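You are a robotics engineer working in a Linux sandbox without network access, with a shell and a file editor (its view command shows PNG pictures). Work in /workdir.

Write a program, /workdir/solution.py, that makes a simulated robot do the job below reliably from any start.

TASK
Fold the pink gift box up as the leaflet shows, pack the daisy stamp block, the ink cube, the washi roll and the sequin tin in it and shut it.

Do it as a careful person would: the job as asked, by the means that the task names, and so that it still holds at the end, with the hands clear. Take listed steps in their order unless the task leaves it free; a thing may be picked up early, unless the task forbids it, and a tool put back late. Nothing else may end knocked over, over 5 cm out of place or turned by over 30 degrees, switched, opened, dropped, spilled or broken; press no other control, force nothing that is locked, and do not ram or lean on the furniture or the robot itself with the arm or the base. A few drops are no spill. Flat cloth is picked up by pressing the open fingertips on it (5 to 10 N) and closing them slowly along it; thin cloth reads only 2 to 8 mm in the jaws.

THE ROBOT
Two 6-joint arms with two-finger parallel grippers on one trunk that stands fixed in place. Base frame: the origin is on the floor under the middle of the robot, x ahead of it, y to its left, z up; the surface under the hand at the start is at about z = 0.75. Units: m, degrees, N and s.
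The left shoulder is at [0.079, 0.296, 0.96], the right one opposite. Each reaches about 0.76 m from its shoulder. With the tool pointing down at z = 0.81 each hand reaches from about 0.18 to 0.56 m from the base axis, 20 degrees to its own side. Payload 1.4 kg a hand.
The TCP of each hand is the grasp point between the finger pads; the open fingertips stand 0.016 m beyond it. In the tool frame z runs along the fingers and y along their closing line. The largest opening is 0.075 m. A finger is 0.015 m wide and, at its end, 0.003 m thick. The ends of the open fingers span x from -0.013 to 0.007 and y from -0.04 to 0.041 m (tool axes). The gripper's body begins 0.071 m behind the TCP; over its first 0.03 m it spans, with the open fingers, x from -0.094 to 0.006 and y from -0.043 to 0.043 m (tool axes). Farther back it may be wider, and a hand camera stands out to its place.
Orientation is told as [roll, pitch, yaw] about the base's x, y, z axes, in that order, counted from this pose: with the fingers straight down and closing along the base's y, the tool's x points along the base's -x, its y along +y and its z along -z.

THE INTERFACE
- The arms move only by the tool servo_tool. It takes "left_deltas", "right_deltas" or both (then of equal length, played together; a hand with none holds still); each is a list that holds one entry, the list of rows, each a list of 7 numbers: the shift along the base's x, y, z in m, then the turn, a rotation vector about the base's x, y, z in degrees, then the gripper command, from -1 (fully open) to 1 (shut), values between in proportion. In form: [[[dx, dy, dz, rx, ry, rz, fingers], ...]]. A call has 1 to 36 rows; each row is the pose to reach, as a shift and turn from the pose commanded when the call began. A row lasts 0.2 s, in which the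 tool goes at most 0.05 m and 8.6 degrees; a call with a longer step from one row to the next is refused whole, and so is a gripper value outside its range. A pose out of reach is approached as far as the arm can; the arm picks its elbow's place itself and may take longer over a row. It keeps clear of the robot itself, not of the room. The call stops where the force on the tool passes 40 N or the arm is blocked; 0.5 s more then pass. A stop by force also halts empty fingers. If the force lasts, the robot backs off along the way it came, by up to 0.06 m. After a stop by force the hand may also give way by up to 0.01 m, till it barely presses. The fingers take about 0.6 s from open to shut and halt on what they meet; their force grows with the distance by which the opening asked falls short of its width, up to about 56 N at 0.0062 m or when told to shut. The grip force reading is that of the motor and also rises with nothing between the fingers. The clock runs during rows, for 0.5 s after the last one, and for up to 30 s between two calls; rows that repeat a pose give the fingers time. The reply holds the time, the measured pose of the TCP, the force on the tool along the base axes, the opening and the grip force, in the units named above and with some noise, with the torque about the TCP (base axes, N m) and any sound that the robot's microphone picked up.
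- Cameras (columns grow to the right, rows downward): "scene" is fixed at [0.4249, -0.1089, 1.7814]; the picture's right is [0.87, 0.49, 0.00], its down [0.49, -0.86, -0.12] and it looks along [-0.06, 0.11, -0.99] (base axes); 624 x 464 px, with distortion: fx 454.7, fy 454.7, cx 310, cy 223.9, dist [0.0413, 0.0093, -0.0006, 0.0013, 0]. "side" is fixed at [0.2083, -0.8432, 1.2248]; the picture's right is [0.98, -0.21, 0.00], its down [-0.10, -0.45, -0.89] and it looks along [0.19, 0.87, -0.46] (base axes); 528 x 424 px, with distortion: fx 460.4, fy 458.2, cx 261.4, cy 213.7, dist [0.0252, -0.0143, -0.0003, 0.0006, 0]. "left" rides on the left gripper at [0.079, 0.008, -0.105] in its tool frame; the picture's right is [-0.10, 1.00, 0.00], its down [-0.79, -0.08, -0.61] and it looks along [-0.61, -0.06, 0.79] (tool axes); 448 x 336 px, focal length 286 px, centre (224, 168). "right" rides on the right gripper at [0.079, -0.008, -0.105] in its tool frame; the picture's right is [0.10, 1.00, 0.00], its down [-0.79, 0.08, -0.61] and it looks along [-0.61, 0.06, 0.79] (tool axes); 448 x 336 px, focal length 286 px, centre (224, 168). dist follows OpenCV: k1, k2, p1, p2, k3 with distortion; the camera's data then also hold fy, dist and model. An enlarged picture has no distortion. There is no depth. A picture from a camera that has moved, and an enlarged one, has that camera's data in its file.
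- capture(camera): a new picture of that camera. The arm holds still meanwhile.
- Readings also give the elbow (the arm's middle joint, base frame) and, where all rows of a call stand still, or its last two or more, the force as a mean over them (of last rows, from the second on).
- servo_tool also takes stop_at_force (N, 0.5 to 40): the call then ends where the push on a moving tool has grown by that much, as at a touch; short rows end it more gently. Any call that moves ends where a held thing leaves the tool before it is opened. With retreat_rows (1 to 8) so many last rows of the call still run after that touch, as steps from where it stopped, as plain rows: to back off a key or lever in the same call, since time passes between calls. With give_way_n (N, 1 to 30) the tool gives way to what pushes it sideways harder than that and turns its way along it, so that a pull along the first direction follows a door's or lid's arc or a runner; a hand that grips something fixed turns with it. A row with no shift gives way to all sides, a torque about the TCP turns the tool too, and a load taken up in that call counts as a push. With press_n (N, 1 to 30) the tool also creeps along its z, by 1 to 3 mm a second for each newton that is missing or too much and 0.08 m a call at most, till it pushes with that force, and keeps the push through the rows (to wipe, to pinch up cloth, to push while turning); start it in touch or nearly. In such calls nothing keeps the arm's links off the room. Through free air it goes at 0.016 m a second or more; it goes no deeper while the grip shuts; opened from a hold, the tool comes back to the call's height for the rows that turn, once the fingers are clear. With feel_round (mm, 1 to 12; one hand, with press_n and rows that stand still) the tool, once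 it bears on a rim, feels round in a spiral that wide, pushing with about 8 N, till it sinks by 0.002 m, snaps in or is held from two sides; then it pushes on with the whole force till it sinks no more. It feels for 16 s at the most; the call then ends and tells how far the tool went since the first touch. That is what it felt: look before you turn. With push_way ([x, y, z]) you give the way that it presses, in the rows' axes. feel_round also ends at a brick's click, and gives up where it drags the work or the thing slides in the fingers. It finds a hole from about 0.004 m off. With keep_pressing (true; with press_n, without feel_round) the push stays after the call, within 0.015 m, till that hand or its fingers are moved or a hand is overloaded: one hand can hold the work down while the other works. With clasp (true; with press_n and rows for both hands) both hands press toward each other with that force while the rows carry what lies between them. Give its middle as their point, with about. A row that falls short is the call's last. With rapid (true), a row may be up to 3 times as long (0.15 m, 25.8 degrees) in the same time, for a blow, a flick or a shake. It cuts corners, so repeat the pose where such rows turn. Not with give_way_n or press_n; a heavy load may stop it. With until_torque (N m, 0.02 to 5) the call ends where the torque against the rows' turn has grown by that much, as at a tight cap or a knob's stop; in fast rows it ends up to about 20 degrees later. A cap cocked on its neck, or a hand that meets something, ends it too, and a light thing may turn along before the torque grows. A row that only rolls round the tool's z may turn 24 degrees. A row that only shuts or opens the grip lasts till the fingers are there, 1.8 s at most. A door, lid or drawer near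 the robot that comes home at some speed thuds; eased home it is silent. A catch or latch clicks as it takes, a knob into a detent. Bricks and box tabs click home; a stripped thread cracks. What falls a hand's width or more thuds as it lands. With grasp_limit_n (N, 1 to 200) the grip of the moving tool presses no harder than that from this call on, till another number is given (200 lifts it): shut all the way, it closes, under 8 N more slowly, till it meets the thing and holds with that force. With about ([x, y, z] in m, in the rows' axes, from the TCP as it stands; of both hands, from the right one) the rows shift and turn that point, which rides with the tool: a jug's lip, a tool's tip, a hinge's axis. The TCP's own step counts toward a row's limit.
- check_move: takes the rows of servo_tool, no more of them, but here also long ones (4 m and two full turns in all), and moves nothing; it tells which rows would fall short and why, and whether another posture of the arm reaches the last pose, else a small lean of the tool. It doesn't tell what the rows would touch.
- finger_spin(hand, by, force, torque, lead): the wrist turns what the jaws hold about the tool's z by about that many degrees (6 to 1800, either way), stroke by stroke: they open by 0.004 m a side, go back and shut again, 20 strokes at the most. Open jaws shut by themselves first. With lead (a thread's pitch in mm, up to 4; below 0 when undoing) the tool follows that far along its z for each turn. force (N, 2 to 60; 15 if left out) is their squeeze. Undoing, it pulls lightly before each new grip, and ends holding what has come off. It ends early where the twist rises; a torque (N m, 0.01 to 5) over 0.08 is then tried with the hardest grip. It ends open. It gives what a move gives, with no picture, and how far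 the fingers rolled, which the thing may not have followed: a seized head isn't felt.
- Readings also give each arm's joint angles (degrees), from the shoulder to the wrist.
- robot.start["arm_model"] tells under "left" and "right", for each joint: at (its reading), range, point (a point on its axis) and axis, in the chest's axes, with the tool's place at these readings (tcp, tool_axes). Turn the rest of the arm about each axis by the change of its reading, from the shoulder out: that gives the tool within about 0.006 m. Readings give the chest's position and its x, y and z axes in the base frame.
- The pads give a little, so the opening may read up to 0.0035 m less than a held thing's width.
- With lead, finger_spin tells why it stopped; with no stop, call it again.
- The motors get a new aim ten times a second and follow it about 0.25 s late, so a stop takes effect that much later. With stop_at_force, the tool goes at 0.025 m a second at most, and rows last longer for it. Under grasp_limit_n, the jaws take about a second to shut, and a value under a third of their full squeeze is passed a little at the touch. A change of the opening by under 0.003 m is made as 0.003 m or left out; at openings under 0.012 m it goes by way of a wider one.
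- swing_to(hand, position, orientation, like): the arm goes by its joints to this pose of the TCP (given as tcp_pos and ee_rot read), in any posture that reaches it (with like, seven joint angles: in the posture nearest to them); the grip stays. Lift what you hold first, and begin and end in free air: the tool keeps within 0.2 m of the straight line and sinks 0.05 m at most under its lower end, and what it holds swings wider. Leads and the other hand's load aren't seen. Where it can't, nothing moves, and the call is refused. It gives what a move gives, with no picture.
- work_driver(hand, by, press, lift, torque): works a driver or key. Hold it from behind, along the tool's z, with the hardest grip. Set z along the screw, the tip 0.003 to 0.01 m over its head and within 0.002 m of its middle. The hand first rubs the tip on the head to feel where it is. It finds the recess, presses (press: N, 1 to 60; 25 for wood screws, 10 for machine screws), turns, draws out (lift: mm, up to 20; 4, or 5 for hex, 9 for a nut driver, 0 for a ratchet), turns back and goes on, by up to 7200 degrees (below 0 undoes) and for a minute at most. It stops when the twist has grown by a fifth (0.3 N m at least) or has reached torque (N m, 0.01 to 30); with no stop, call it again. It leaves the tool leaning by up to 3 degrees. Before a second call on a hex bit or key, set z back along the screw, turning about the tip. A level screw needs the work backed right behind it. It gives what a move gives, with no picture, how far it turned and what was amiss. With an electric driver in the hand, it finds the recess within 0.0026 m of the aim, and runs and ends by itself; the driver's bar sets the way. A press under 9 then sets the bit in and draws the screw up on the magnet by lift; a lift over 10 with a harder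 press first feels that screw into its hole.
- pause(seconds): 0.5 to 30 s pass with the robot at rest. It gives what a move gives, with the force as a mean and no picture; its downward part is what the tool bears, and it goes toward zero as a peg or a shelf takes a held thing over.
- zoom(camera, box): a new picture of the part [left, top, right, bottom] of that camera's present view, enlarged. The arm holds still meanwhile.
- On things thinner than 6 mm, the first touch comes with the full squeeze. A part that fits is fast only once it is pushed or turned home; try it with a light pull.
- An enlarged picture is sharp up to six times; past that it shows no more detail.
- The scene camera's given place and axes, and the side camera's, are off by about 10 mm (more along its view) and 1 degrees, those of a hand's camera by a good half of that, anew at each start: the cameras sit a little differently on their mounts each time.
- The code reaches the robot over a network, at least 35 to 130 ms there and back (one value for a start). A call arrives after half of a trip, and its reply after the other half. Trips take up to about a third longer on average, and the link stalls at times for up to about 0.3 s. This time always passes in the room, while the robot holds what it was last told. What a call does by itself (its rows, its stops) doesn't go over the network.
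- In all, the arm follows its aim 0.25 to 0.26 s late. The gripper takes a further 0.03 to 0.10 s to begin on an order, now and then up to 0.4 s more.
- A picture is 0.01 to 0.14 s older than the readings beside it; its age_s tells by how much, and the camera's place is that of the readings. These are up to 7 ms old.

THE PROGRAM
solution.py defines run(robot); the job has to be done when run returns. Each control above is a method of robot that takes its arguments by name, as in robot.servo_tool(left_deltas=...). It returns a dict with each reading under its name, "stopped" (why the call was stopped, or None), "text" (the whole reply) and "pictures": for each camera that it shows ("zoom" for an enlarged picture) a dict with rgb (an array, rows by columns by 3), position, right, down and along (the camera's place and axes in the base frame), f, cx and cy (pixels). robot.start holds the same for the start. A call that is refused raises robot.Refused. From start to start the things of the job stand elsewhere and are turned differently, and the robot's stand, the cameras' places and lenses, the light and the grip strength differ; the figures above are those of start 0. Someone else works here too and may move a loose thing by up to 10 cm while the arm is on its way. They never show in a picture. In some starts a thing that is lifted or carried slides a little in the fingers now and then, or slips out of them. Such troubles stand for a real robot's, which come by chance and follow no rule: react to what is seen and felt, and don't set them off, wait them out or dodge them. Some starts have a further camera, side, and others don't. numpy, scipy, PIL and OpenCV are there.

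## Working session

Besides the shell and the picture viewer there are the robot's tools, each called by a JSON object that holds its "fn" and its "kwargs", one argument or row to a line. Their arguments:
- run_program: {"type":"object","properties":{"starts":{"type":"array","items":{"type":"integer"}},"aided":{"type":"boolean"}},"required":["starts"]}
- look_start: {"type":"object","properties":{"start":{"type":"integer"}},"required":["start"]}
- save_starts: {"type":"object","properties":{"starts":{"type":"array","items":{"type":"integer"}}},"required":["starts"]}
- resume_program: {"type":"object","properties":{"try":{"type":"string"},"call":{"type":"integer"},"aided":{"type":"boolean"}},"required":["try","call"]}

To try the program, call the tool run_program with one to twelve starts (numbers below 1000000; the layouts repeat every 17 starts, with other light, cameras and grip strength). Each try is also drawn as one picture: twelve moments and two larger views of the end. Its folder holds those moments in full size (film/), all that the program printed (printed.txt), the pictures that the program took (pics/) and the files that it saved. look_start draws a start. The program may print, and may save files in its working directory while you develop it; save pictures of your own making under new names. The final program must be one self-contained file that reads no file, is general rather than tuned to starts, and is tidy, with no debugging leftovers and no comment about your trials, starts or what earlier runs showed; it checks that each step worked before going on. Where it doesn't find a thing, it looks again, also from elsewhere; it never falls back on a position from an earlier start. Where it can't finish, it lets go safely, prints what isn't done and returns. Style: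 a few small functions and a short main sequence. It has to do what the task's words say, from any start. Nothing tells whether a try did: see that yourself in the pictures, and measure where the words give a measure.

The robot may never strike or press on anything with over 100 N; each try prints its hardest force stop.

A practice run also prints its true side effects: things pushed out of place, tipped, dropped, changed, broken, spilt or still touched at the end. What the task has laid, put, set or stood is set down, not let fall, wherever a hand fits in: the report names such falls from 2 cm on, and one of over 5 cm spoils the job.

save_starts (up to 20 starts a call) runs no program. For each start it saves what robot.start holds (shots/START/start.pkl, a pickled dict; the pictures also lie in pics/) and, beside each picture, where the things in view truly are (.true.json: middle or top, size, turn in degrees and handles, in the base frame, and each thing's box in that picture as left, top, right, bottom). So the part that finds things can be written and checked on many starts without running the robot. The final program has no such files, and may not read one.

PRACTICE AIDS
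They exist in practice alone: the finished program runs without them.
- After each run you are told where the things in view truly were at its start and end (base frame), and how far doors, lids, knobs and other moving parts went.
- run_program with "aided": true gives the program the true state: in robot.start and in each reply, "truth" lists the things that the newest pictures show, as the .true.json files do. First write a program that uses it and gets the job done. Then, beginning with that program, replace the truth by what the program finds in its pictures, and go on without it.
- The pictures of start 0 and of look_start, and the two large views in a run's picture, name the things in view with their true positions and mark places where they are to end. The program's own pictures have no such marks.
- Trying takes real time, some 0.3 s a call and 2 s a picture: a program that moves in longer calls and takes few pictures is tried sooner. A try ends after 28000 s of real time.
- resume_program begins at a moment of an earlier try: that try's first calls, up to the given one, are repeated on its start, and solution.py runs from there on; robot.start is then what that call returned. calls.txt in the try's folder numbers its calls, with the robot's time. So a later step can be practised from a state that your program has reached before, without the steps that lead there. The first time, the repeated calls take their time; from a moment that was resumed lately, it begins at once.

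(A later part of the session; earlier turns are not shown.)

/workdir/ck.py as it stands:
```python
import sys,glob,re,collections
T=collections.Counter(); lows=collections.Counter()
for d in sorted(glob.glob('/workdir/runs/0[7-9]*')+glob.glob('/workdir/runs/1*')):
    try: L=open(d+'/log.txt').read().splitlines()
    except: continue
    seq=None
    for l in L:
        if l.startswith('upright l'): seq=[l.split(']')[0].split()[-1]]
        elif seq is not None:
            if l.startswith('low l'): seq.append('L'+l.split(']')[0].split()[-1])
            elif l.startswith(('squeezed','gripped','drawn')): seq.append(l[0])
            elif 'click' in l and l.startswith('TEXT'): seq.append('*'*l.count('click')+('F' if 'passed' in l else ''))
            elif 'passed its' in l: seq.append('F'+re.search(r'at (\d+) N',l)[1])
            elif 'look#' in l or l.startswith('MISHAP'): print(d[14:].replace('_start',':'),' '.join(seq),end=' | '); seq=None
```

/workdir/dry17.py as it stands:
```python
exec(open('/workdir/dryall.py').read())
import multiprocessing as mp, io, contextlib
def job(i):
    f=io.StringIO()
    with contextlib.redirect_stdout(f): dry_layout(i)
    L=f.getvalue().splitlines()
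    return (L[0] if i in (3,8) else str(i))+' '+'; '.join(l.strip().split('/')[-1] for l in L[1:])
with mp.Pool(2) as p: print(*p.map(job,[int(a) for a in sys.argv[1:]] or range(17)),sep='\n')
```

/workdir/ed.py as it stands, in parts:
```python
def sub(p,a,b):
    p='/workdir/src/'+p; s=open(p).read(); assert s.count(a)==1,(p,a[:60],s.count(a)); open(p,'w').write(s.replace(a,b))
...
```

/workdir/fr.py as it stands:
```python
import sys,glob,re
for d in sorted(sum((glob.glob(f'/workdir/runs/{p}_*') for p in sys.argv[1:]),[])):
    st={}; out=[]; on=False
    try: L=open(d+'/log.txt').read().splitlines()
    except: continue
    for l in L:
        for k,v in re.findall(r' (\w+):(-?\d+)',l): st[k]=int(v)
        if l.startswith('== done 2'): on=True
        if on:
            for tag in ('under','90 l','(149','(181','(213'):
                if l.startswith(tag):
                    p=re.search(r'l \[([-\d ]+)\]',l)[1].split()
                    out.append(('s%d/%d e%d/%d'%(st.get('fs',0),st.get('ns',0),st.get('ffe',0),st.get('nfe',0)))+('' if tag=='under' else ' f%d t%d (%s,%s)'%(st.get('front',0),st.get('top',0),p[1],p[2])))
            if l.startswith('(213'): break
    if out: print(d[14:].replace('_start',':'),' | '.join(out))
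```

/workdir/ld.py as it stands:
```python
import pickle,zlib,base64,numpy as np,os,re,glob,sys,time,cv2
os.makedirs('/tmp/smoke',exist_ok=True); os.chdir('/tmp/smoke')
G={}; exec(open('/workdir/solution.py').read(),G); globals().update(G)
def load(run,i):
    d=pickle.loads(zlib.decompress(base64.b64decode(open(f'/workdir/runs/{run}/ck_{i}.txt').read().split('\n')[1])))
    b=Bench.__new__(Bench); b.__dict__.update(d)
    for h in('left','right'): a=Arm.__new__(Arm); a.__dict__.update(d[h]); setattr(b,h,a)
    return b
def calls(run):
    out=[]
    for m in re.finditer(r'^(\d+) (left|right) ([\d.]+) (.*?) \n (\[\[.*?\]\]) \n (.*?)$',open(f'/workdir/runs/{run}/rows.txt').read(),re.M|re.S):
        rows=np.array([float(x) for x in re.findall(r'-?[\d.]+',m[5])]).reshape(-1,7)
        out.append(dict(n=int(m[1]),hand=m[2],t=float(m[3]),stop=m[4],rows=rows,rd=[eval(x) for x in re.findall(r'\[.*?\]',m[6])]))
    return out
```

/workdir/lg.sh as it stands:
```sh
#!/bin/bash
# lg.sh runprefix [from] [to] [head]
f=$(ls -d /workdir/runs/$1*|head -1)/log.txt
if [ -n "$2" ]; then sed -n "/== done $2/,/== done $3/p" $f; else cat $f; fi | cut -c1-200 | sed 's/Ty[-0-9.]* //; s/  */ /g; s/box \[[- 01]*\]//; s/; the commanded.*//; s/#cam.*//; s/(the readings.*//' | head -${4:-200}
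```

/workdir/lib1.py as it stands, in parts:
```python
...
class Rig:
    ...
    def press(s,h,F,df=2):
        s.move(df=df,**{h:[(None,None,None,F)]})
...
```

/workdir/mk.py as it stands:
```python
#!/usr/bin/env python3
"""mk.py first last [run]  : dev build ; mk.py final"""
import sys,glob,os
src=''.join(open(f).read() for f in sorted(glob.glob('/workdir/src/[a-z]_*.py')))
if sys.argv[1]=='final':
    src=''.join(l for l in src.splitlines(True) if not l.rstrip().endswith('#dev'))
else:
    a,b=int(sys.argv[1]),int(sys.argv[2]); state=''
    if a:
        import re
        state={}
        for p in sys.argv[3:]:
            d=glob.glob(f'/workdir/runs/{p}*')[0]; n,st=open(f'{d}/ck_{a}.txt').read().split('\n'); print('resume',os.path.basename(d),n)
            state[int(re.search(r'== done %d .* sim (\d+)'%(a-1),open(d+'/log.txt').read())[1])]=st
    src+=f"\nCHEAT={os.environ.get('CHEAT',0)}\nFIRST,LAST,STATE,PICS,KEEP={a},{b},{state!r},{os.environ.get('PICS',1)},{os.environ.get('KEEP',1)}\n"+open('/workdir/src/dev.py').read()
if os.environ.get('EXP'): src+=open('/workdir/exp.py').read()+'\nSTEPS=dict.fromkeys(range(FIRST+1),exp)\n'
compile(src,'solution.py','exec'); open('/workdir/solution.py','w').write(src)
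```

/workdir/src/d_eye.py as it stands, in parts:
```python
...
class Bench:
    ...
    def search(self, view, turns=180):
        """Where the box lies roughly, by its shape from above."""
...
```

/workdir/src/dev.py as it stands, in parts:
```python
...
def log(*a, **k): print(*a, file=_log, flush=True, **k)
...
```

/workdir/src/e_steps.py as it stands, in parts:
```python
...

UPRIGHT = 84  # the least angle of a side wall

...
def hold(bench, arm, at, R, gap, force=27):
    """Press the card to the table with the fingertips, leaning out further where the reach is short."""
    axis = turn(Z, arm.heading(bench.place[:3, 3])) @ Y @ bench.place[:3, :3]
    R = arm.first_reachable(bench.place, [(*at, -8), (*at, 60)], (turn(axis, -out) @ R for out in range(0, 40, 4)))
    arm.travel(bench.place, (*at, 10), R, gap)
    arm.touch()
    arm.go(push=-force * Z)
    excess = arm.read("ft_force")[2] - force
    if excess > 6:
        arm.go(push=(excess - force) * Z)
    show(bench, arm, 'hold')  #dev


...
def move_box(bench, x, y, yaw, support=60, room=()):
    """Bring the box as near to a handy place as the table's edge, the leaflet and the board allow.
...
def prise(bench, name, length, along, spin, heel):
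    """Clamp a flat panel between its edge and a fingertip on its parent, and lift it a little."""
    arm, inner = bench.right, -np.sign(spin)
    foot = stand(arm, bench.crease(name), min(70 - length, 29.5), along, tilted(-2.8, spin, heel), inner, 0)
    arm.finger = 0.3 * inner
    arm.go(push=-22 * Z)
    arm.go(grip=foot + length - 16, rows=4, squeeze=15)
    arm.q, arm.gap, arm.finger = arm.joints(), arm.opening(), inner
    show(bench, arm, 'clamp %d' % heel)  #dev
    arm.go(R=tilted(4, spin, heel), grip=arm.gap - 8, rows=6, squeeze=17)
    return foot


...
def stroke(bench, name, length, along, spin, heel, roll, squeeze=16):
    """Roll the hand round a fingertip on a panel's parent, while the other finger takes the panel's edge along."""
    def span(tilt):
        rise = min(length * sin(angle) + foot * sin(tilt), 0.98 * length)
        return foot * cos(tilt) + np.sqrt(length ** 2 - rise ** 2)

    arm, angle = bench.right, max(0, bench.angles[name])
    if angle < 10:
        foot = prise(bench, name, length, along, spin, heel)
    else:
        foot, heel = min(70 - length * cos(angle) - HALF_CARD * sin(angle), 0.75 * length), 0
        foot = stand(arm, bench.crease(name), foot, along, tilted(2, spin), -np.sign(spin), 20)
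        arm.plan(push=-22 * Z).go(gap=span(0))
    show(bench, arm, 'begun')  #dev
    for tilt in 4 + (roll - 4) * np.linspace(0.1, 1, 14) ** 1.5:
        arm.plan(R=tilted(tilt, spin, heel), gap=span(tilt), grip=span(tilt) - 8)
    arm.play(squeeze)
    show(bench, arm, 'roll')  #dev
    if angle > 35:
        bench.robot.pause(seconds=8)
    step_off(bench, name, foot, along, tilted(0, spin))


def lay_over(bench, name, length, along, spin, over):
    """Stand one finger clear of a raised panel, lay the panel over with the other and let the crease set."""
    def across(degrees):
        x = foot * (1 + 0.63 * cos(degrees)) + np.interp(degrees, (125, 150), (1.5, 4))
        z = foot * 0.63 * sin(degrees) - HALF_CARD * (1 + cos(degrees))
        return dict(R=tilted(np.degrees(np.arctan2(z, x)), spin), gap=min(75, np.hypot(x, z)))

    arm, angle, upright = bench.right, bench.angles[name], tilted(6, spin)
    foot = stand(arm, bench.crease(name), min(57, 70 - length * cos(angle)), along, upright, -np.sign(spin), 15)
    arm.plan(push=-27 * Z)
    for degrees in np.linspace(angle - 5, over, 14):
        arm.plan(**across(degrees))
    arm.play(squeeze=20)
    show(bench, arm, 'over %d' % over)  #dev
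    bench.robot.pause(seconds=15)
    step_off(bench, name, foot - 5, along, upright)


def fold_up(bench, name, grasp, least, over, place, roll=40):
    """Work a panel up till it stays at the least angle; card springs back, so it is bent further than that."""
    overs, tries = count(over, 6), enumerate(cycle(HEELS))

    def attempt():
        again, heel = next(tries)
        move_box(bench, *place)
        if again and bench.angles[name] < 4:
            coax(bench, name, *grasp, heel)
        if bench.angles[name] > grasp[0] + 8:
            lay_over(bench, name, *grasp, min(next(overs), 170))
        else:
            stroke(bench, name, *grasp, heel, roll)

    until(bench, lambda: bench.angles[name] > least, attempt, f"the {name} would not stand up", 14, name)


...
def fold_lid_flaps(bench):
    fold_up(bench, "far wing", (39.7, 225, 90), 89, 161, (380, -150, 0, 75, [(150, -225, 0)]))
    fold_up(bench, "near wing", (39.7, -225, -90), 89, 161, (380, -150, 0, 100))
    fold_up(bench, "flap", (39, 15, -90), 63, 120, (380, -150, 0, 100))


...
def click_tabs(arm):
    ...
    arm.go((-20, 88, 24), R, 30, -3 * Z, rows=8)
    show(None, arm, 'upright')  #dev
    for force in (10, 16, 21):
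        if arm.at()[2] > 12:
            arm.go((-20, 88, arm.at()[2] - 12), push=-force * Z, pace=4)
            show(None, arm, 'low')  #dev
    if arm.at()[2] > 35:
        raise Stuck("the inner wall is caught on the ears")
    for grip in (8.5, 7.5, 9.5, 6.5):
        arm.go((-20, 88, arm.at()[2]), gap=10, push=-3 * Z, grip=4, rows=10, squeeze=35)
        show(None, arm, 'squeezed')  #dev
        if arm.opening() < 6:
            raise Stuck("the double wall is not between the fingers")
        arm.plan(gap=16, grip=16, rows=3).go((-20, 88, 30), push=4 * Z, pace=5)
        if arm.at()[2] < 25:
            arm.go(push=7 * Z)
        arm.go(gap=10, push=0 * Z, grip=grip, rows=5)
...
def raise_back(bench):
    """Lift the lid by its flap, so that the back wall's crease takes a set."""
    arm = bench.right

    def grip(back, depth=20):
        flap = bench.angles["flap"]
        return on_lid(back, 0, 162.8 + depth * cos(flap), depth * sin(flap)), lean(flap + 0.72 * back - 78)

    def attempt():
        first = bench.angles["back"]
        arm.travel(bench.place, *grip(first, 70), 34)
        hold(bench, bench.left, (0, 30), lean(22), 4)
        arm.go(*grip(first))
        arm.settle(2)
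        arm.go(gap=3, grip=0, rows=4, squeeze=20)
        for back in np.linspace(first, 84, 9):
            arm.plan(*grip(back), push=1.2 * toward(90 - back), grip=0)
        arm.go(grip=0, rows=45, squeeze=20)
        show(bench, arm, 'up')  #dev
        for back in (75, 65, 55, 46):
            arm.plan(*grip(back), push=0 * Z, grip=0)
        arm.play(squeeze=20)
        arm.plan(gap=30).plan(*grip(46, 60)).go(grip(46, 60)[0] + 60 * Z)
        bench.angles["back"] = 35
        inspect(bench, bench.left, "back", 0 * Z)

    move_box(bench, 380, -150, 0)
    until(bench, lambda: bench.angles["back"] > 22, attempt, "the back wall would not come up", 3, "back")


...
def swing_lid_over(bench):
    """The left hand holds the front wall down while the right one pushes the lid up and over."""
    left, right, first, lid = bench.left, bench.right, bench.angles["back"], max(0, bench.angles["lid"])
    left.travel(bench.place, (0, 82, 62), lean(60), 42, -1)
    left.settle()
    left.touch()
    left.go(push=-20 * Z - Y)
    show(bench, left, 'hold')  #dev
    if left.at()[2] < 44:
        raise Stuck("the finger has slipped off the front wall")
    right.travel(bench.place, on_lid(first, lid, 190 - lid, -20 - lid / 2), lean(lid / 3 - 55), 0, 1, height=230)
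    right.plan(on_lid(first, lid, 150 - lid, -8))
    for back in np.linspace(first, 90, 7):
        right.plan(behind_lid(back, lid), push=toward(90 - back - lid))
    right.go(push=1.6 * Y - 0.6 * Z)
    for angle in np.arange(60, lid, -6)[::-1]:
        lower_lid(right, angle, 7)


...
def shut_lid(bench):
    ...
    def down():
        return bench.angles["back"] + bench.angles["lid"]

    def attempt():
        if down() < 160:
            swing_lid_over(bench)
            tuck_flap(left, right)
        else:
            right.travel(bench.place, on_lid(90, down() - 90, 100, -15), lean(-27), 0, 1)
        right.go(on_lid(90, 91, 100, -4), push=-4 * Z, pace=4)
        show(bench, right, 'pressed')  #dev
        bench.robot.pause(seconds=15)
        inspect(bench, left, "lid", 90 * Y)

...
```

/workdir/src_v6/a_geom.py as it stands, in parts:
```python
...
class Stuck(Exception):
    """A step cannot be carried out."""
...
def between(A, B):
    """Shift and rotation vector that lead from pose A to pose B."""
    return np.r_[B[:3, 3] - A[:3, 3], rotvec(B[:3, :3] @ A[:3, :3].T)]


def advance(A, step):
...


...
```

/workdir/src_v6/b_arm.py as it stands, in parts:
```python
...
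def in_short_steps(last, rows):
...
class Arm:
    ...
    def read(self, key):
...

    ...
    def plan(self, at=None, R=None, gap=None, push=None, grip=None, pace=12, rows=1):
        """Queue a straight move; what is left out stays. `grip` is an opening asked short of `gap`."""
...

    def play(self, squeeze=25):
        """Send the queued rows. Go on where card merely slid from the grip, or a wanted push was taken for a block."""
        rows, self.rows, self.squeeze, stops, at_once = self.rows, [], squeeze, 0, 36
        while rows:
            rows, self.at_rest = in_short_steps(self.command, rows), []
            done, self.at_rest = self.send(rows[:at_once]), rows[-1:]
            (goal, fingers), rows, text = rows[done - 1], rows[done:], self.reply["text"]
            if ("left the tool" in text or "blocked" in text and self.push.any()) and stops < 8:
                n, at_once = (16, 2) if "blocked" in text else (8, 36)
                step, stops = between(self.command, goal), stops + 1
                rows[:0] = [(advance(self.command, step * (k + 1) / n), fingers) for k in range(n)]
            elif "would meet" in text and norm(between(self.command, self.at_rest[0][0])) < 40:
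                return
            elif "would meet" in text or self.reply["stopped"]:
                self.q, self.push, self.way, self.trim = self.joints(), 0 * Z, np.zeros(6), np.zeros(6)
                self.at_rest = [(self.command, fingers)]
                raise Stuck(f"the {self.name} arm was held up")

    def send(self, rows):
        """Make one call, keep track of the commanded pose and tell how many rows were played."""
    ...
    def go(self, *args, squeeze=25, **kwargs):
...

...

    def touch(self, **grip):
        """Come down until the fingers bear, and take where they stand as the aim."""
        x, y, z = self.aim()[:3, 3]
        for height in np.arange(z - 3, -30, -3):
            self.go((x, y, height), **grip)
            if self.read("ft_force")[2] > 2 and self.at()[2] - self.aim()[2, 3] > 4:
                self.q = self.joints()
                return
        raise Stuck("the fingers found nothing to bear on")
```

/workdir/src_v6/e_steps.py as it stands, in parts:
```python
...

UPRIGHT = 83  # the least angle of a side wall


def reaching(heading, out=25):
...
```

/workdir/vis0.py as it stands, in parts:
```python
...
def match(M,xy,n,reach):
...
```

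```bash
cd /workdir && grep -m1 "^room" runs/111_start44/log.txt; grep "cal right" runs/111_start44/log.txt | sed 's/.*cal/cal/'; sed -n '/== done 3/,$p' runs/111_start44/log.txt | head -24 | cut -c1-220 | sed 's/; the commanded.*//' | uniq -c; for s in 51 55 49; do echo "--- $s"; ./lg.sh 111_start$s 6 7 46 | grep -v "left the tool" | cut -c1-130; done
```

```text
room 248 623 1283 [371.4 224.2] [308 132]
cal right [  0.7  -1.2   0.9  -6.5  -0.2   2.6  -0.2  -0.   -0.3   0.3   0.6  -0.1 -25.6 -12.2   5.2  -0.   -0.6   0.3   0.1   0.2   0.1  -0.5  -0.1  -0.1]
      1 == done 3 fold_front call 373 sim 817 real 703
      1 goal 366 -150 0
      1   look#23 [ 364. -153.] -0.3 sc 273 off [0 0 1 0 0]  #cam 
      1 TEXT ['stopped in row 6 (right hand): the arm was blocked (hand on something outside)
      8 TEXT ['stopped in row 2 (right hand): the arm was blocked (hand on something outside)
      1 MISHAP the far wing would not stand up |  the right arm was held up ['stroke', 'prise', 'go', 'play']
      1   look#24 [ 365. -153.] -0.2 sc 437 off [ 0 -1  1  0  0] fw 0(0.0) #cam 
      1 goal 366 -150 0
      1 TEXT ['stopped in row 6 (right hand): the arm was blocked (hand on something outside)
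      8 TEXT ['stopped in row 2 (right hand): the arm was blocked (hand on something outside)
--- 51
== done 6 pack_things call 776 sim 1657 real 1372
 look#51 [ 392. -159.] -1.4 sc 495 off [-2 1 0 -1 0] back 34(33.8) 
hold l [ 1 77 58] e [-1 -5 5] F [ 1 -2 17] o42/8 box [-2 1 1 -1 0] inner:94 top:85
12 r [ -3 -64 162] e [-3 0 -1] F [ 1 -3 0] o0/11 box [-3 21 35 -2 24] back:64 inner:88 lid:3 top:91
30 r [ -1 -39 137] e [-1 -1 -1] F [ 0 -2 3] o0/11 box [-3 25 44 -2 30] back:76 fbe:89 lid:1 ns:89
60 r [ 38 -44 99] e [ 38 -43 -3] F [ 3 -14 9] o0/11 box [19 22 24 14 16] back:91 fbe:112 nbe:112
horn l [-1 92 29] e [ -1 21 -16] F [-3 8 2] o32/3 box [14 33 19 9 13] 
MISHAP the lid does not stay shut | the lid is caught ['tuck_flap', 'lower_lid']
 elsewhere? [ 4.4 143.5 0. 0. 0. 0. ]
 look#52 [394. -21.] -0.7 sc 392 off [0 0 0 0 0] lid 1(0.0) back 40(?) flap 65(65.8) 
hold l [-3 79 57] e [-3 -3 4] F [-1 1 20] o44/9  fbe:87 nbe:91
12.0 r [ -1 -66 161] e [-1 -2 -2] F [-2 -1 0] o0/0  lid:12
30.0 r [ 0 -35 142] e [0 3 5] F [-3 -1 1] o0/0  back:90 lid:31
60.0 r [ 0 -2 101] e [ 0 -1 -1] F [-1 -3 2] o0/0  lid:61
horn l [-2 69 44] e [-2 -2 0] F [-1 0 -2] o35/0  
70 r [-1 3 90] e [-1 -4 5] F [-4 -7 6] o0/0  lid:67
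levered l [ 0 79 39] e [ 0 4 -3] F [-2 1 -2] o19/0 box [4 7 0 1 0] flap:100 lid:66
76 r [ 2 13 82] e [2 3 7] F [-2 -3 5] o0/0 box [4 9 0 1 0] flap:101 lid:72
84 r [ 1 14 63] e [1 1 1] F [-1 -1 4] o0/0 box [4 9 0 2 0] back:87 flap:110 lid:88
pressed r [ 1 16 61] e [1 3 9] F [-3 -4 13] o0/0 box [4 8 0 2 0] back:91 flap:117 lid:86
 look#53 [401. -11.] 1.3 sc 375 off [0 1 0 0 0] lid 88(?) back 87(?) flap 86(?) 
pressed r [-4 14 62] e [-4 1 10] F [-3 -5 14] o0/11  flap:94 lid:85
 look#54 [408. -3.] 2.2 sc 387 off [1 1 0 0 0] lid 78(?) back 98(?) flap 80(?) 
FAILED shut_lid Stuck('the lid does not stay shut') 
--- 55
== done 6 pack_things call 662 sim 1483 real 1203
 look#46 [ 387. -162.] -0.3 sc 405 off [2 3 0 0 0] back 32(32.9) 
hold l [ 0 73 57] e [-2 -7 4] F [-2 -2 18] o44/8 box [2 2 0 0 0] inner:97 top:82
IK short right 2 [-45.9 47.6 74.4 85. 35.8 -37.7]
IK short right 3 [-45.9 49.7 73.8 85. 36. -38.9]
IK short right 3 [-45.8 51.9 73. 85. 36.2 -40. ]
12 r [ -2 -63 163] e [-2 1 0] F [ 1 -2 0] o0/10 box [ 1 22 35 -1 23] back:64 inner:91 lid:3 top:88
30 r [ 0 -40 137] e [ 0 -1 0] F [ 1 -2 2] o0/10 box [ 3 27 44 0 31] back:74 fbe:89 lid:1 ns:89
60 r [ 38 -46 98] e [ 38 -45 -3] F [ 3 -15 8] o0/10 box [23 24 24 14 16] back:91 fbe:112 nbe:112
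horn l [ 2 90 30] e [ 2 19 -15] F [-2 10 2] o32/1 box [17 35 19 9 12] fbe:103 nbe:103
70 r [ 53 -24 105] e [ 53 -31 19] F [ 4 -13 9] o0/10 box [34 42 29 21 19] fbe:111 nbe:111
MISHAP the lid does not stay shut | the lid is caught ['tuck_flap', 'lower_lid']
 elsewhere? [ -3. 109.8 0. 0. 0. 4. ]
 look#47 [384. -57.] 4.2 sc 181 off [ 2 4 0 -1 0] lid 9(-0.3) back 34(?) flap 64(66.6) 
WRONG lid
hold l [-2 74 56] e [-3 -6 4] F [ 2 -2 18] o43/8 box [ 2 4 1 -1 0] fbe:87 nbe:90
12.0 r [ -3 -64 160] e [-3 0 -3] F [ 0 -1 1] o0/20 box [ 2 4 1 -1 0] lid:11
30.0 r [ 0 -36 142] e [0 3 4] F [-1 -2 3] o0/20 box [ 2 4 1 -1 0] lid:28
60.0 r [ 2 -1 101] e [2 0 0] F [-2 -1 2] o0/20 box [ 2 4 0 -1 0] lid:59
horn l [ 3 69 48] e [ 3 -1 3] F [-1 0 -2] o35/0 box [ 2 4 0 -1 0] 
70 r [ 3 5 90] e [ 3 -2 4] F [-4 -4 4] o0/20 box [ 2 4 0 -1 0] lid:67
levered l [ 3 78 41] e [ 3 3 -1] F [-1 2 -1] o18/0 box [8 8 0 0 0] flap:98 lid:65
76 r [ 8 11 83] e [8 1 7] F [-3 -4 7] o0/20 box [8 8 0 0 0] flap:100 lid:72
84 r [ 8 12 65] e [8 0 3] F [-1 -1 2] o0/20 box [ 7 10 0 1 0] back:87 flap:109 lid:87
pressed r [-1 9 51] e [-1 -4 -1] F [-1 -2 8] o0/20 box [1 7 0 1 0] flap:85 lid:94
 elsewhere? [ 11.6 157.3 0. 0. 0. -4. ]
 look#48 [383. -55.] 5.8 sc 231 off [2 5 0 0 0] lid 89(?) back 90(?) flap 90(?) 
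== done 7 shut_lid call 755 sim 1677 real 1450
--- 49
== done 6 pack_things call 626 sim 1380 real 1131
 look#42 [ 393. -152.] -0.6 sc 519 off [0 1 0 0 0] back 33(32.8) 
hold l [ 2 76 58] e [ 0 -4 5] F [-2 0 20] o42/8  inner:90 top:89
12.0 r [ -1 -64 162] e [-1 0 -1] F [ 2 -2 1] o0/11  front:90 inner:88 lid:12 ns:89 top:91
30.0 r [ 1 -36 140] e [1 3 3] F [-1 -1 3] o0/11  back:90 lid:31
60.0 r [ 1 -1 99] e [ 1 -1 -2] F [-1 -1 2] o0/12  lid:62
horn l [ 0 69 45] e [ 0 -1 0] F [-1 0 0] o34/1  front:89
70 r [ 3 4 90] e [ 3 -2 5] F [-5 -5 6] o0/11 box [2 2 0 1 0] lid:68
levered l [ 5 79 40] e [ 5 4 -2] F [-1 3 0] o18/0 box [7 7 0 1 0] flap:99
76 r [ 8 11 84] e [8 1 8] F [-3 -4 8] o0/11 box [7 7 0 1 0] flap:100 lid:72
84 r [ 8 12 64] e [8 0 2] F [-1 -2 5] o0/11 box [7 8 0 2 0] back:87 flap:111 lid:88
pressed r [-1 11 52] e [-1 -3 0] F [-1 -2 10] o0/11 box [ 1 10 0 2 0] back:88 flap:86 lid:94
 elsewhere? [ 83.5 131.9 0. 0. 0. -32. ]
 look#43 [ 395. -143.] 1.4 sc 353 off [-1 1 0 0 0] lid 93(?) back 89(87.6) flap 90(?) 
== done 7 shut_lid call 682 sim 1502 real 1278
```

```bash
cd /workdir && python3 - <<'E'
exec(open('/workdir/ld.py').read())
C=calls('111_start44')
i=next(i for i,c in enumerate(C) if 'blocked' in c['stop'] and c['n']>373)
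for d in C[i-3:i+9]:
    print(d['n'],d['t'],d['stop'][:17],len(d['rows']),d['rows'][0][:6],d['rows'][-1][:6],np.array(d['rd'][0])*1000,d['rd'][1],d['rd'][3])
print(C[i]['rows'], C[i]['rd'][2])
E
for r in runs/111_* runs/108_*; do echo -n "${r:14}:$(grep -c blocked $r/log.txt) "; done; echo; for s in 52 55; do ./lg.sh 111_start$s 0 1 | grep -B3 -A1 MISHAP | cut -c1-130; done
```

```text
389 856.1 None 1 [-0.1  0.  -3.1 -0.  -0.   0. ] [-0.1  0.  -3.1 -0.  -0.   0. ] [ 463.8 -366.2  770.2] [-8.7, 1.7, -89.2] [0.0, -0.1, 1.2]
390 856.9 None 1 [-0.1  0.  -3.1 -0.   0.   0. ] [-0.1  0.  -3.1 -0.   0.   0. ] [ 463.9 -366.1  767.7] [-8.7, 1.7, -89.2] [-0.9, -1.2, 2.6]
391 857.6 None 1 [-0.1  0.  -3.1 -0.   0.   0. ] [-0.1  0.  -3.1 -0.   0.   0. ] [ 464.  -366.2  767.6] [-8.6, 1.7, -89.2] [-0.6, -1.8, 5.1]
392 859.9 stopped in row 6  6 [-4.2 -0.3 -6.1 -0.8  0.6 -0. ] [-34.3  -6.6 -55.8  -4.    6.4   0.9] [ 463.4 -367.3  767.1] [-8.6, 1.7, -89.2] [-0.5, -0.9, 4.5]
393 860.7 None 1 [-2.   1.2  1.8  1.   0.   0.6] [-2.   1.2  1.8  1.   0.   0.6] [243.1 521.2 993.2] [0.2, -3.6, 50.8] [0.1, -0.8, -1.0]
394 861.6 None 2 [-2.7 -0.1 -5.1 -0.2  0.6  0. ] [ -5.4  -0.3 -10.3  -0.5   1.1   0.1] [ 463.3 -367.   767.4] [-8.6, 1.7, -89.2] [1.2, -0.7, 5.8]
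395 862.6 None 2 [-2.7 -0.1 -5.1 -0.2  0.6  0. ] [ -5.4  -0.3 -10.3  -0.5   1.1   0.1] [ 463.2 -367.2  767.3] [-8.6, 1.6, -89.2] [-0.4, -0.9, 8.6]
396 863.5 None 2 [-2.7 -0.1 -5.1 -0.2  0.6  0. ] [ -5.4  -0.3 -10.3  -0.5   1.1   0.1] [ 462.9 -367.   767. ] [-8.5, 1.6, -89.2] [-0.4, -0.3, 12.7]
397 864.5 None 2 [-2.7 -0.1 -5.1 -0.2  0.6  0. ] [ -5.4  -0.3 -10.3  -0.5   1.1   0.1] [ 462.6 -366.8  767. ] [-8.5, 1.6, -89.2] [-0.8, -0.2, 15.9]
398 865.5 None 2 [-2.7 -0.1 -5.1 -0.2  0.6  0. ] [ -5.4  -0.3 -10.3  -0.5   1.1   0.1] [ 462.4 -366.8  767. ] [-8.6, 1.6, -89.2] [-1.8, -1.3, 20.2]
399 866.4 None 2 [-2.7 -0.1 -5.1 -0.2  0.6  0. ] [ -5.4  -0.3 -10.3  -0.5   1.1   0.1] [ 462.  -366.9  767. ] [-8.7, 1.6, -89.2] [-3.5, -0.6, 25.4]
400 867.9 stopped in row 2  2 [-2.7 -0.1 -5.1 -0.2  0.6  0. ] [ -5.4  -0.3 -10.3  -0.5   1.1   0.1] [ 463.5 -367.1  766.6] [-8.5, 1.7, -89.2] [-0.3, -0.6, 5.9]
[[ -4.2  -0.3  -6.1  -0.8   0.6  -0.   -1. ]
 [ -9.7  -1.7 -16.4  -1.4   1.8   0.1  -1. ]
 [-15.5  -3.  -26.5  -2.1   3.    0.3  -1. ]
 [-21.5  -4.2 -36.5  -2.7   4.1   0.5  -1. ]
 [-27.8  -5.4 -46.2  -3.4   5.3   0.7  -1. ]
 [-34.3  -6.6 -55.8  -4.    6.4   0.9  -1. ]] [-15.1, 53.1, 0.0, 77.8, 57.8, 90.7, 74.0]
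44:117 46:0 47:0 48:1 49:0 50:0 51:0 52:0 53:0 54:0 55:0 62:0 27:9 34:0 35:0 36:0 37:2 38:16 39:0 40:0 41:0 42:0 43:0 45:1 
dragged [ -7. 0. -16.] r [-28 -61 4] e [-3 0 1] F [ 6 0 14] o6/0 box [-29 0 0 0 0] 
 look#11 [ 381. -171.] 13.5 sc 322 off [-1 1 1 0 0] 
TEXT ['stopped in row 24 (right hand): the force on the tool passed its limit at 40 N 
MISHAP the far side would not stand up | the right arm was held up ['lay_over', 'play']
 elsewhere? [-28.9 -4.6 0. 0. 0. 4. ]
 look#9 [ 394. -228.] -11.5 sc 300 off [0 1 1 0 0] 
begun r [ 30 -31 4] e [ 1 -3 2] F [-1 0 26] o72/0  ns:25
TEXT ['stopped in row 14 (right hand): the force on the tool passed its limit at 40 N 
MISHAP the near side would not stand up | the right arm was held up ['stroke', 'play']
 look#10 [ 408. -232.] -12.2 sc 422 off [0 1 1 0 0] ns 40(40.0) base 0(?) 
--
 look#12 [ 396. -225.] -11.3 sc 378 off [0 1 0 0 0] ns 74(74.3) base -0(?) 
goal 394 -225 -11
TEXT ['stopped in row 25 (right hand): the force on the tool passed its limit at 40 N 
MISHAP the near side would not stand up | the right arm was held up ['lay_over', 'play']
 elsewhere? [35.9 -6.5 0. 0. 0. 0. ]
--
 look#15 [ 400. -229.] -11.7 sc 404 off [ 0 1 1 -1 0] ns 84(84.3) base -0(?) 
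goal 394 -225 -11
TEXT ['stopped in row 26 (right hand): the force on the tool passed its limit at 42 N 
MISHAP the near side would not stand up | the right arm was held up ['lay_over', 'play']
 elsewhere? [31.8 -7.3 0. 0. 0. -0. ]
```

```bash
cd /workdir && python3 - <<'E'
exec(open('/workdir/ld.py').read())
import collections
rows=[]
for d in sorted(glob.glob('/workdir/runs/106_*')+glob.glob('/workdir/runs/108_*')+glob.glob('/workdir/runs/111_*')):
    run=os.path.basename(d); C=calls(run); seen=0
    for i,c in enumerate(C):
        p=next((x for x in C[i-1::-1] if x['hand']==c['hand']),None) if i else None
        if p is None: continue
        move=norm(np.subtract(c['rd'][0],p['rd'][0]))*1000; cmd=norm(c['rows'][-1][:3])
        if len(p['rows'])==1 and abs(p['rows'][0][2]+3)<1 and cmd>35 and c['rows'][-1][2]<-30 and len(c['rows'])<9 and (move<12 or 'blocked' in c['stop']):
            b='blocked' in c['stop']; seen+=b
            if not b or seen<3: rows.append((b,cmd,move,c['rd'][3][2],c['t']-C[i-1]['t']-0.2*len(c['rows']),norm(c['rows'][-1][3:6]),run,len(c['rows']),c['stop'][11:17]))
print(len(rows))
for r in rows:
    if r[0]: print('B',np.round(r[1:6],1),r[6:])
A=np.array([r[1:6] for r in rows if not r[0]])
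print(np.percentile(A,[0,2,10,50,90,100],axis=0))
for r in sorted(rows,key=lambda r:r[2])[:14]: print(r[0],np.round(r[1:6],1),r[6:8])
E
grep -B2 blocked runs/111_start48/log.txt | cut -c1-160
```

```text
388
B [65.8  1.3  4.5  1.1  7.6] ('111_start44', 6, 'row 6 ')
B [64.8  1.   3.4  1.1  7.9] ('111_start44', 6, 'row 6 ')
[[ 35.4   0.6  17.    0.5   0.4]
 [ 36.8   1.2  18.7   0.5   0.8]
 [ 41.2   2.2  20.2   0.5   2.7]
 [ 57.2   4.9  26.1   0.6   6.3]
 [ 74.9   8.6  30.1   0.9  13.4]
 [156.   11.7  33.1   1.2  29.8]]
False [40.3  0.6 29.7  0.6  1.2] ('111_start55', 6)
False [37.9  0.7 27.6  0.6  0.9] ('108_start38', 6)
False [37.5  0.9 22.6  0.5  2.5] ('108_start41', 4)
False [39.6  1.  27.9  0.6  0.7] ('108_start41', 6)
True [64.8  1.   3.4  1.1  7.9] ('111_start44', 6)
False [42.8  1.1 27.5  0.6  1.7] ('106_start21', 6)
False [62.3  1.1 27.7  0.6  3.8] ('106_start27', 6)
False [35.8  1.1 27.9  0.6  0.9] ('108_start27', 6)
False [40.5  1.1 21.3  0.5  2.6] ('111_start47', 4)
False [35.8  1.3 27.1  0.5  0.6] ('111_start47', 6)
True [65.8  1.3  4.5  1.1  7.6] ('111_start44', 6)
False [39.   1.4 26.1  0.5  0.8] ('106_start32', 6)
False [48.2  1.4 21.9  0.6  3.7] ('108_start27', 4)
False [48.3  1.4 21.6  0.6  3.7] ('106_start27', 4)
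  look#20 [ 361. -217.] -11.3 sc 339 off [-1  1  0 -1  0] nfe 89(88.5) ns 88(?) #cam 
goal 357 -215 -11
TEXT ['stopped in row 1 (left hand): the arm was blocked; the commanded pose is now the measured one']
```

```bash
cd /workdir && python3 - <<'E'
import glob,re,numpy as np,collections
D=collections.defaultdict(list)
for d in sorted(glob.glob('runs/108_*')+glob.glob('runs/111_*')):
    step=0
    for l in open(d+'/log.txt'):
        if l.startswith('== done'): step+=1
        m=re.match(r'(over \d+|roll|begun|hold).*? e \[(.*?)\] F \[(.*?)\]',l)
        if m: D[step,m[1]].append([float(x) for x in (m[2]+' '+m[3]).split()])
for k in sorted(D):
    A=np.array(D[k]); print(k,len(A),'e',np.median(A[:,:3],0),'F',np.median(A[:,3:],0),'Fz',np.percentile(A[:,5],[0,10,90,100]))
E
for s in 52 55; do ./lg.sh 111_start$s 0 1 | grep -A2 MISHAP | grep look| cut -c1-130; done; python3 - 111 < fr.py | cut -c1-200 | cut -d'|' -f1,4,5; python3 - < ck.py | tr '|' '\n' | grep 111: | tr '\n' '|'
```

```text
(1, 'begun') 133 e [ 1. -1.  2.] F [-2.  0. 23.] Fz [20. 21. 26. 28.]
(1, 'hold') 34 e [-1.  0.  1.] F [ 1.  0. 21.] Fz [16. 20. 22. 23.]
(1, 'over 155') 23 e [-9.  0.  5.] F [ 2.  0. 27.] Fz [20.  24.2 28.  29. ]
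(1, 'over 164') 23 e [-15.   1.   3.] F [ 2.  0. 26.] Fz [21.  23.2 27.  28. ]
(1, 'over 170') 20 e [-19.    1.5   0. ] F [ 1.  1. 24.] Fz [20.  21.9 27.1 29. ]
(1, 'roll') 131 e [-5. -2.  5.] F [-1.  0. 25.] Fz [14. 21. 28. 33.]
(2, 'hold') 51 e [-2.  0. -3.] F [ 1.  0. 29.] Fz [27. 28. 31. 39.]
(3, 'begun') 29 e [1. 0. 5.] F [-1.  1. 23.] Fz [22. 22. 24. 24.]
(3, 'hold') 25 e [-4.  3.  1.] F [ 0. -1. 30.] Fz [28. 29. 32. 33.]
(3, 'roll') 29 e [-7. -2.  4.] F [-2. -1. 26.] Fz [19. 23. 28. 31.]
(4, 'begun') 152 e [0. 1. 3.] F [-2. -1. 23.] Fz [19. 21. 25. 27.]
(4, 'over 120') 8 e [-4.  3.  4.] F [-2.   1.5 31. ] Fz [29. 29. 32. 32.]
(4, 'over 161') 44 e [-4.  0.  3.] F [ 1.  0. 27.] Fz [24.  26.  29.7 31. ]
(4, 'roll') 152 e [-5.  1.  5.] F [-1.  0. 25.] Fz [15.  21.  27.9 32. ]
(5, 'hold') 22 e [ 0. -4. -1.] F [ 0.   0.5 25. ] Fz [24. 24. 26. 26.]
(7, 'hold') 24 e [-1. -5.  5.] F [-2.   1.  19.5] Fz [17. 18. 20. 22.]
 look#12 [ 354. -178.] 15.6 sc 443 off [-1 0 0 0 0] fs 83(?) 
 look#10 [ 408. -232.] -12.2 sc 422 off [0 1 1 0 0] ns 40(40.0) base 0(?) 
 look#13 [ 433. -234.] -12.9 sc 482 off [ 1 0 1 -1 0] ns 78(78.2) base -0(?) 
 look#16 [ 432. -236.] -13.5 sc 453 off [ 0 0 1 -1 0] ns 84(84.7) base -0(?) 
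111:44 s87/87 e87/88 | s87/88 e93/95 f90 t77 (47,51) | s90/90 e91/91 f90 t98 (52,33)
111:46 s85/86 e86/90 | s87/86 e98/97 f91 t78 (53,54) | s90/90 e91/91 f91 t98 (52,29)
111:47 s86/87 e88/86 | s88/88 e97/96 f91 t81 (52,53) | s91/90 e92/92 f91 t98 (52,32)
111:48 s84/88 e76/88 | s89/89 e99/93 f91 t84 (50,52) | s92/90 e95/92 f91 t97 (50,37)
111:49 s86/86 e87/90 | s87/87 e97/97 f91 t78 (54,54) | s90/91 e92/92 f91 t98 (52,29)
111:50 s84/86 e88/84 | s86/86 e98/98 f91 t71 (53,57) | s90/90 e91/90 f91 t97 (51,20)
111:51 s86/85 e87/90 | s88/88 e96/97 f91 t83 (49,52) | s91/91 e92/92 f91 t98 (52,34)
111:52 s85/86 e84/91 | s88/88 e98/96 f91 t82 (52,53) | s91/91 e92/92 f91 t98 (52,30)
111:53 s87/86 e87/90 | s88/88 e96/98 f90 t82 (49,53) | s90/92 e90/91 f90 t98 (52,30)
111:54 s84/86 e86/87 | s86/86 e99/100 f91 t68 (53,58) | s90/90 e91/90 f91 t97 (51,20)
111:55 s86/85 e87/89 | s88/88 e97/98 f91 t80 (50,54) | s91/91 e92/92 f91 t98 (50,31)
111:62 s82/86 e90/90 | s86/86 e98/101 f91 t68 (55,59) | s90/90 e91/91 f91 t98 (53,18)
 111:44 17 L4 s ** g | 111:46 18 L6 s ** g | 111:47 20 L6 s ** g | 111:48 23 L4 s g d d d d s g d d ** d | 111:49 15 L6 s g d d d d s g d d ** d | 111:50 7 s ** g | 111:51 19 L5 s ** g | 111:52 18 L6 s g d d ** d | 111:53 20 L6 s ** g | 111:54 12 L6 s g d d d d s g d d d d s g ** d | 111:55 20 L6 s g d d s g d d d d s g d d s g d d ** d | 111:62 8 s g d d ** d |
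```

```bash
cd /workdir && python3 - <<'E'
import glob,re
yes=[];no=[]
for d in sorted(glob.glob('runs/096_*')+glob.glob('runs/106_*')+glob.glob('runs/108_*')+glob.glob('runs/11[01]_*')):
    if d[5:] in('106_start20','106_start37','106_start42','108_start38'): continue
    st={};cur=None;clicked=False;rnd=0
    for l in open(d+'/log.txt'):
        for k,v in re.findall(r' (\w+):(-?\d+)',l): st[k]=int(v)
        if l.startswith('TEXT') and 'click' in l:
            clicked=True
            if cur: yes.append(cur); cur=None
        if l.startswith('drawn') and cur: cur[-1]='%s,t%d'%(l.split(']')[0].split()[-1],st['top'])
        if l.startswith(('squeezed','== done 3')) and cur: no.append(cur); cur=None
        if l.startswith('gripped') and not clicked:
            rnd+=1; cur=[int(re.search(r'o\d+/(\d+)',l)[1]),'r%d'%rnd,'z'+l.split(']')[0].split()[-1],'t%d'%st['top'],'']
for n,A in(('yes',yes),('no',no)): print(n,' | '.join(' '.join(map(str,a)) for a in sorted(A)))
E
```

```text
yes 0 r1 z24 t80  | 0 r3 z39 t79  | 5 r1 z29 t75  | 5 r1 z32 t72  | 6 r1 z29 t75  | 6 r1 z39 t69  | 7 r1 z28 t69  | 7 r1 z37 t70  | 9 r1 z36 t79  | 10 r1 z31 t69  | 10 r2 z31 t69  | 13 r1 z29 t69  | 14 r1 z35 t69 23,t69 | 17 r1 z34 t69 23,t78 | 19 r1 z36 t69  | 20 r1 z36 t69 34,t75 | 20 r1 z36 t70  | 20 r2 z35 t69 32,t77 | 22 r1 z37 t69  | 22 r1 z39 t69  | 22 r1 z39 t69 37,t78 | 22 r4 z40 t69 38,t75 | 23 r2 z36 t69 36,t71 | 24 r1 z30 t69  | 24 r2 z34 t69  | 28 r2 z22 t71  | 33 r4 z40 t78 33,t78
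no 2 r3 z34 t78 8,t80 | 4 r3 z39 t70 15,t70 | 5 r1 z41 t70 15,t70 | 7 r3 z42 t71 22,t69 | 10 r2 z38 t70 28,t70 | 12 r1 z31 t69  | 13 r1 z29 t70 8,t70 | 13 r1 z38 t69 7,t69 | 13 r1 z41 t70 23,t70 | 13 r2 z40 t70 7,t77 | 14 r1 z30 t69 22,t70 | 16 r1 z40 t70 30,t70 | 23 r2 z28 t69 21,t73 | 28 r4 z28 t69 21,t73 | 30 r2 z29 t68 22,t76 | 43 r1 z28 t68 21,t68 | 53 r1 z26 t71 17,t71 | 58 r1 z37 t69 32,t69
```

```bash
cd /workdir && python3 - <<'E'
exec(open('/workdir/ed.py').read())
f='e_steps.py'
sub(f,'UPRIGHT = 84','UPRIGHT = 83')
s=open('/workdir/src/e_steps.py').read(); assert s.count(', 164, ')==3; open('/workdir/src/e_steps.py','w').write(s.replace(', 164, ',', 155, '))
sub(f,'min(next(overs), 170)','min(next(overs), 168)')
sub(f,'count(over, 6)','count(over, 4)')
sub(f,'for grip in (8.5, 7.5, 9.5, 6.5):','for grip in (8.5, 7.5, 9.5) * 2:')
sub(f,'''    arm.go(push=-force * Z)
    excess = arm.read("ft_force")[2] - force
    if excess > 6:
        arm.go(push=(excess - force) * Z)
''','''    arm.press(force)
''')
sub(f,'''    arm.go(push=-22 * Z)
    arm.go(grip=foot''','''    arm.press(22)
    arm.go(grip=foot''')
sub(f,'''        arm.plan(push=-22 * Z).go(gap=span(0))
''','''        arm.press(22)
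        arm.go(gap=span(0))
''')
sub(f,'''    arm.plan(push=-27 * Z)
''','''    arm.press(26)
''')
sub(f,'left.go(push=-20 * Z - Y)','left.go(push=-20 * Z - 4 * Y)  # inward too, or the box tips over its front edge')
sub(f,'''        if down() < 160:
            swing_lid_over''','''        if down() < 70:
            move_box(bench, *HANDY)
        if down() < 160:
            swing_lid_over''')
s=open('/workdir/src/e_steps.py').read()
s=s.replace('move_box(bench, 380, -150, 0)','move_box(bench, *HANDY)').replace('(380, -150, 0, ','(*HANDY, ')
s=s.replace('UPRIGHT = 83  # the least angle of a side wall\n','UPRIGHT = 83  # the least angle of a side wall\nHANDY = 380, -150, 0  # x, y and yaw of the box where both hands reach it and its lid well\n')
open('/workdir/src/e_steps.py','w').write(s)
f='b_arm.py'
span(f,'    def play(','            elif "would meet" in text and','''    def play(self, squeeze=25):
        """Send the queued rows; go on where card merely slid from the grip."""
        rows, self.rows, self.squeeze, stops = self.rows, [], squeeze, 0
        while rows:
            rows, self.at_rest = in_short_steps(self.command, rows), []
            done, self.at_rest = self.send(rows[:36]), rows[-1:]
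            (goal, fingers), rows, text = rows[done - 1], rows[done:], self.reply["text"]
            if "left the tool" in text and stops < 8:
                step, stops = between(self.command, goal), stops + 1
                rows[:0] = [(advance(self.command, step * (k + 1) / 8), fingers) for k in range(8)]
''')
sub(f,'''    def touch(self, **grip):''','''    def press(self, force):
        """Bear down. Where the robot takes that for a block, a lighter push has to do."""
        for share in 1, 0.8, 0.65:
            with suppress(Stuck):
                self.go(push=-share * force * Z)
                if self.read("ft_force")[2] < 34:
                    return
        raise Stuck(f"the {self.name} hand could not bear down")

    def touch(self, **grip):''')
E
grep -n "HANDY" src/e_steps.py | cut -c1-140; sed -n '/def recover/,/self.reply = reply/p' src/b_arm.py; PICS=0 ./mk.py 4 4 111_start44
```

```text
6:HANDY = 380, -150, 0  # x, y and yaw of the box where both hands reach it and its lid well
285:    fold_up(bench, "far wing", (39.7, 225, 90), 89, 161, (*HANDY, 75, [(150, -225, 0)]))
286:    fold_up(bench, "near wing", (39.7, -225, -90), 89, 161, (*HANDY, 100))
287:    fold_up(bench, "flap", (39, 15, -90), 63, 120, (*HANDY, 100))
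499:    move_box(bench, *HANDY)
608:            move_box(bench, *HANDY); pick(bench, name); put(bench, free_spot(SPOTS[name], before))  #dev
613:            move_box(bench, *HANDY)
689:            move_box(bench, *HANDY)
    def recover(self, step):
        """A stop sets both arms' commands to where they stood; the moving one has run on a little since."""
        first, last = (self.solve(T, self.q, False)[0] for T in step)
        run_on = np.clip(1.25 * (last - first), -self.friction(), self.friction())
        self.command, other, reply = self.chain(self.joints() - run_on)[0], self.other, self.reply
        other.command, other.adrift, other.rows = other.chain(other.joints())[0], True, other.at_rest
        other.play(other.squeeze)
        self.reply = reply
resume 111_start44 373
```

```bash
cd /workdir && PICS=0 ./mk.py 0 7 && python3 - 3 < dry17.py 2>&1 | tail -3 | cut -c1-400; PICS=0 ./mk.py 0 7; df -h /workdir | tail -1
```

```text
3 edge 350 [(450, -265, -21), (455, -255, -11), (400, -220, -11), (400, -220, -11), (400, -220, -11), (425, -150, 0), (450, -150, 0), (410, -150, 0)] stroke:far side ik 10; stroke:near side ik 4; lay_over:near side ik 4; stroke:far wing ik 5; carry:near wing ik 1; stroke:near wing ik 6; lay_over:near wing ik 5
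/dev/vda        252G  6.0G   76G   8% /
```

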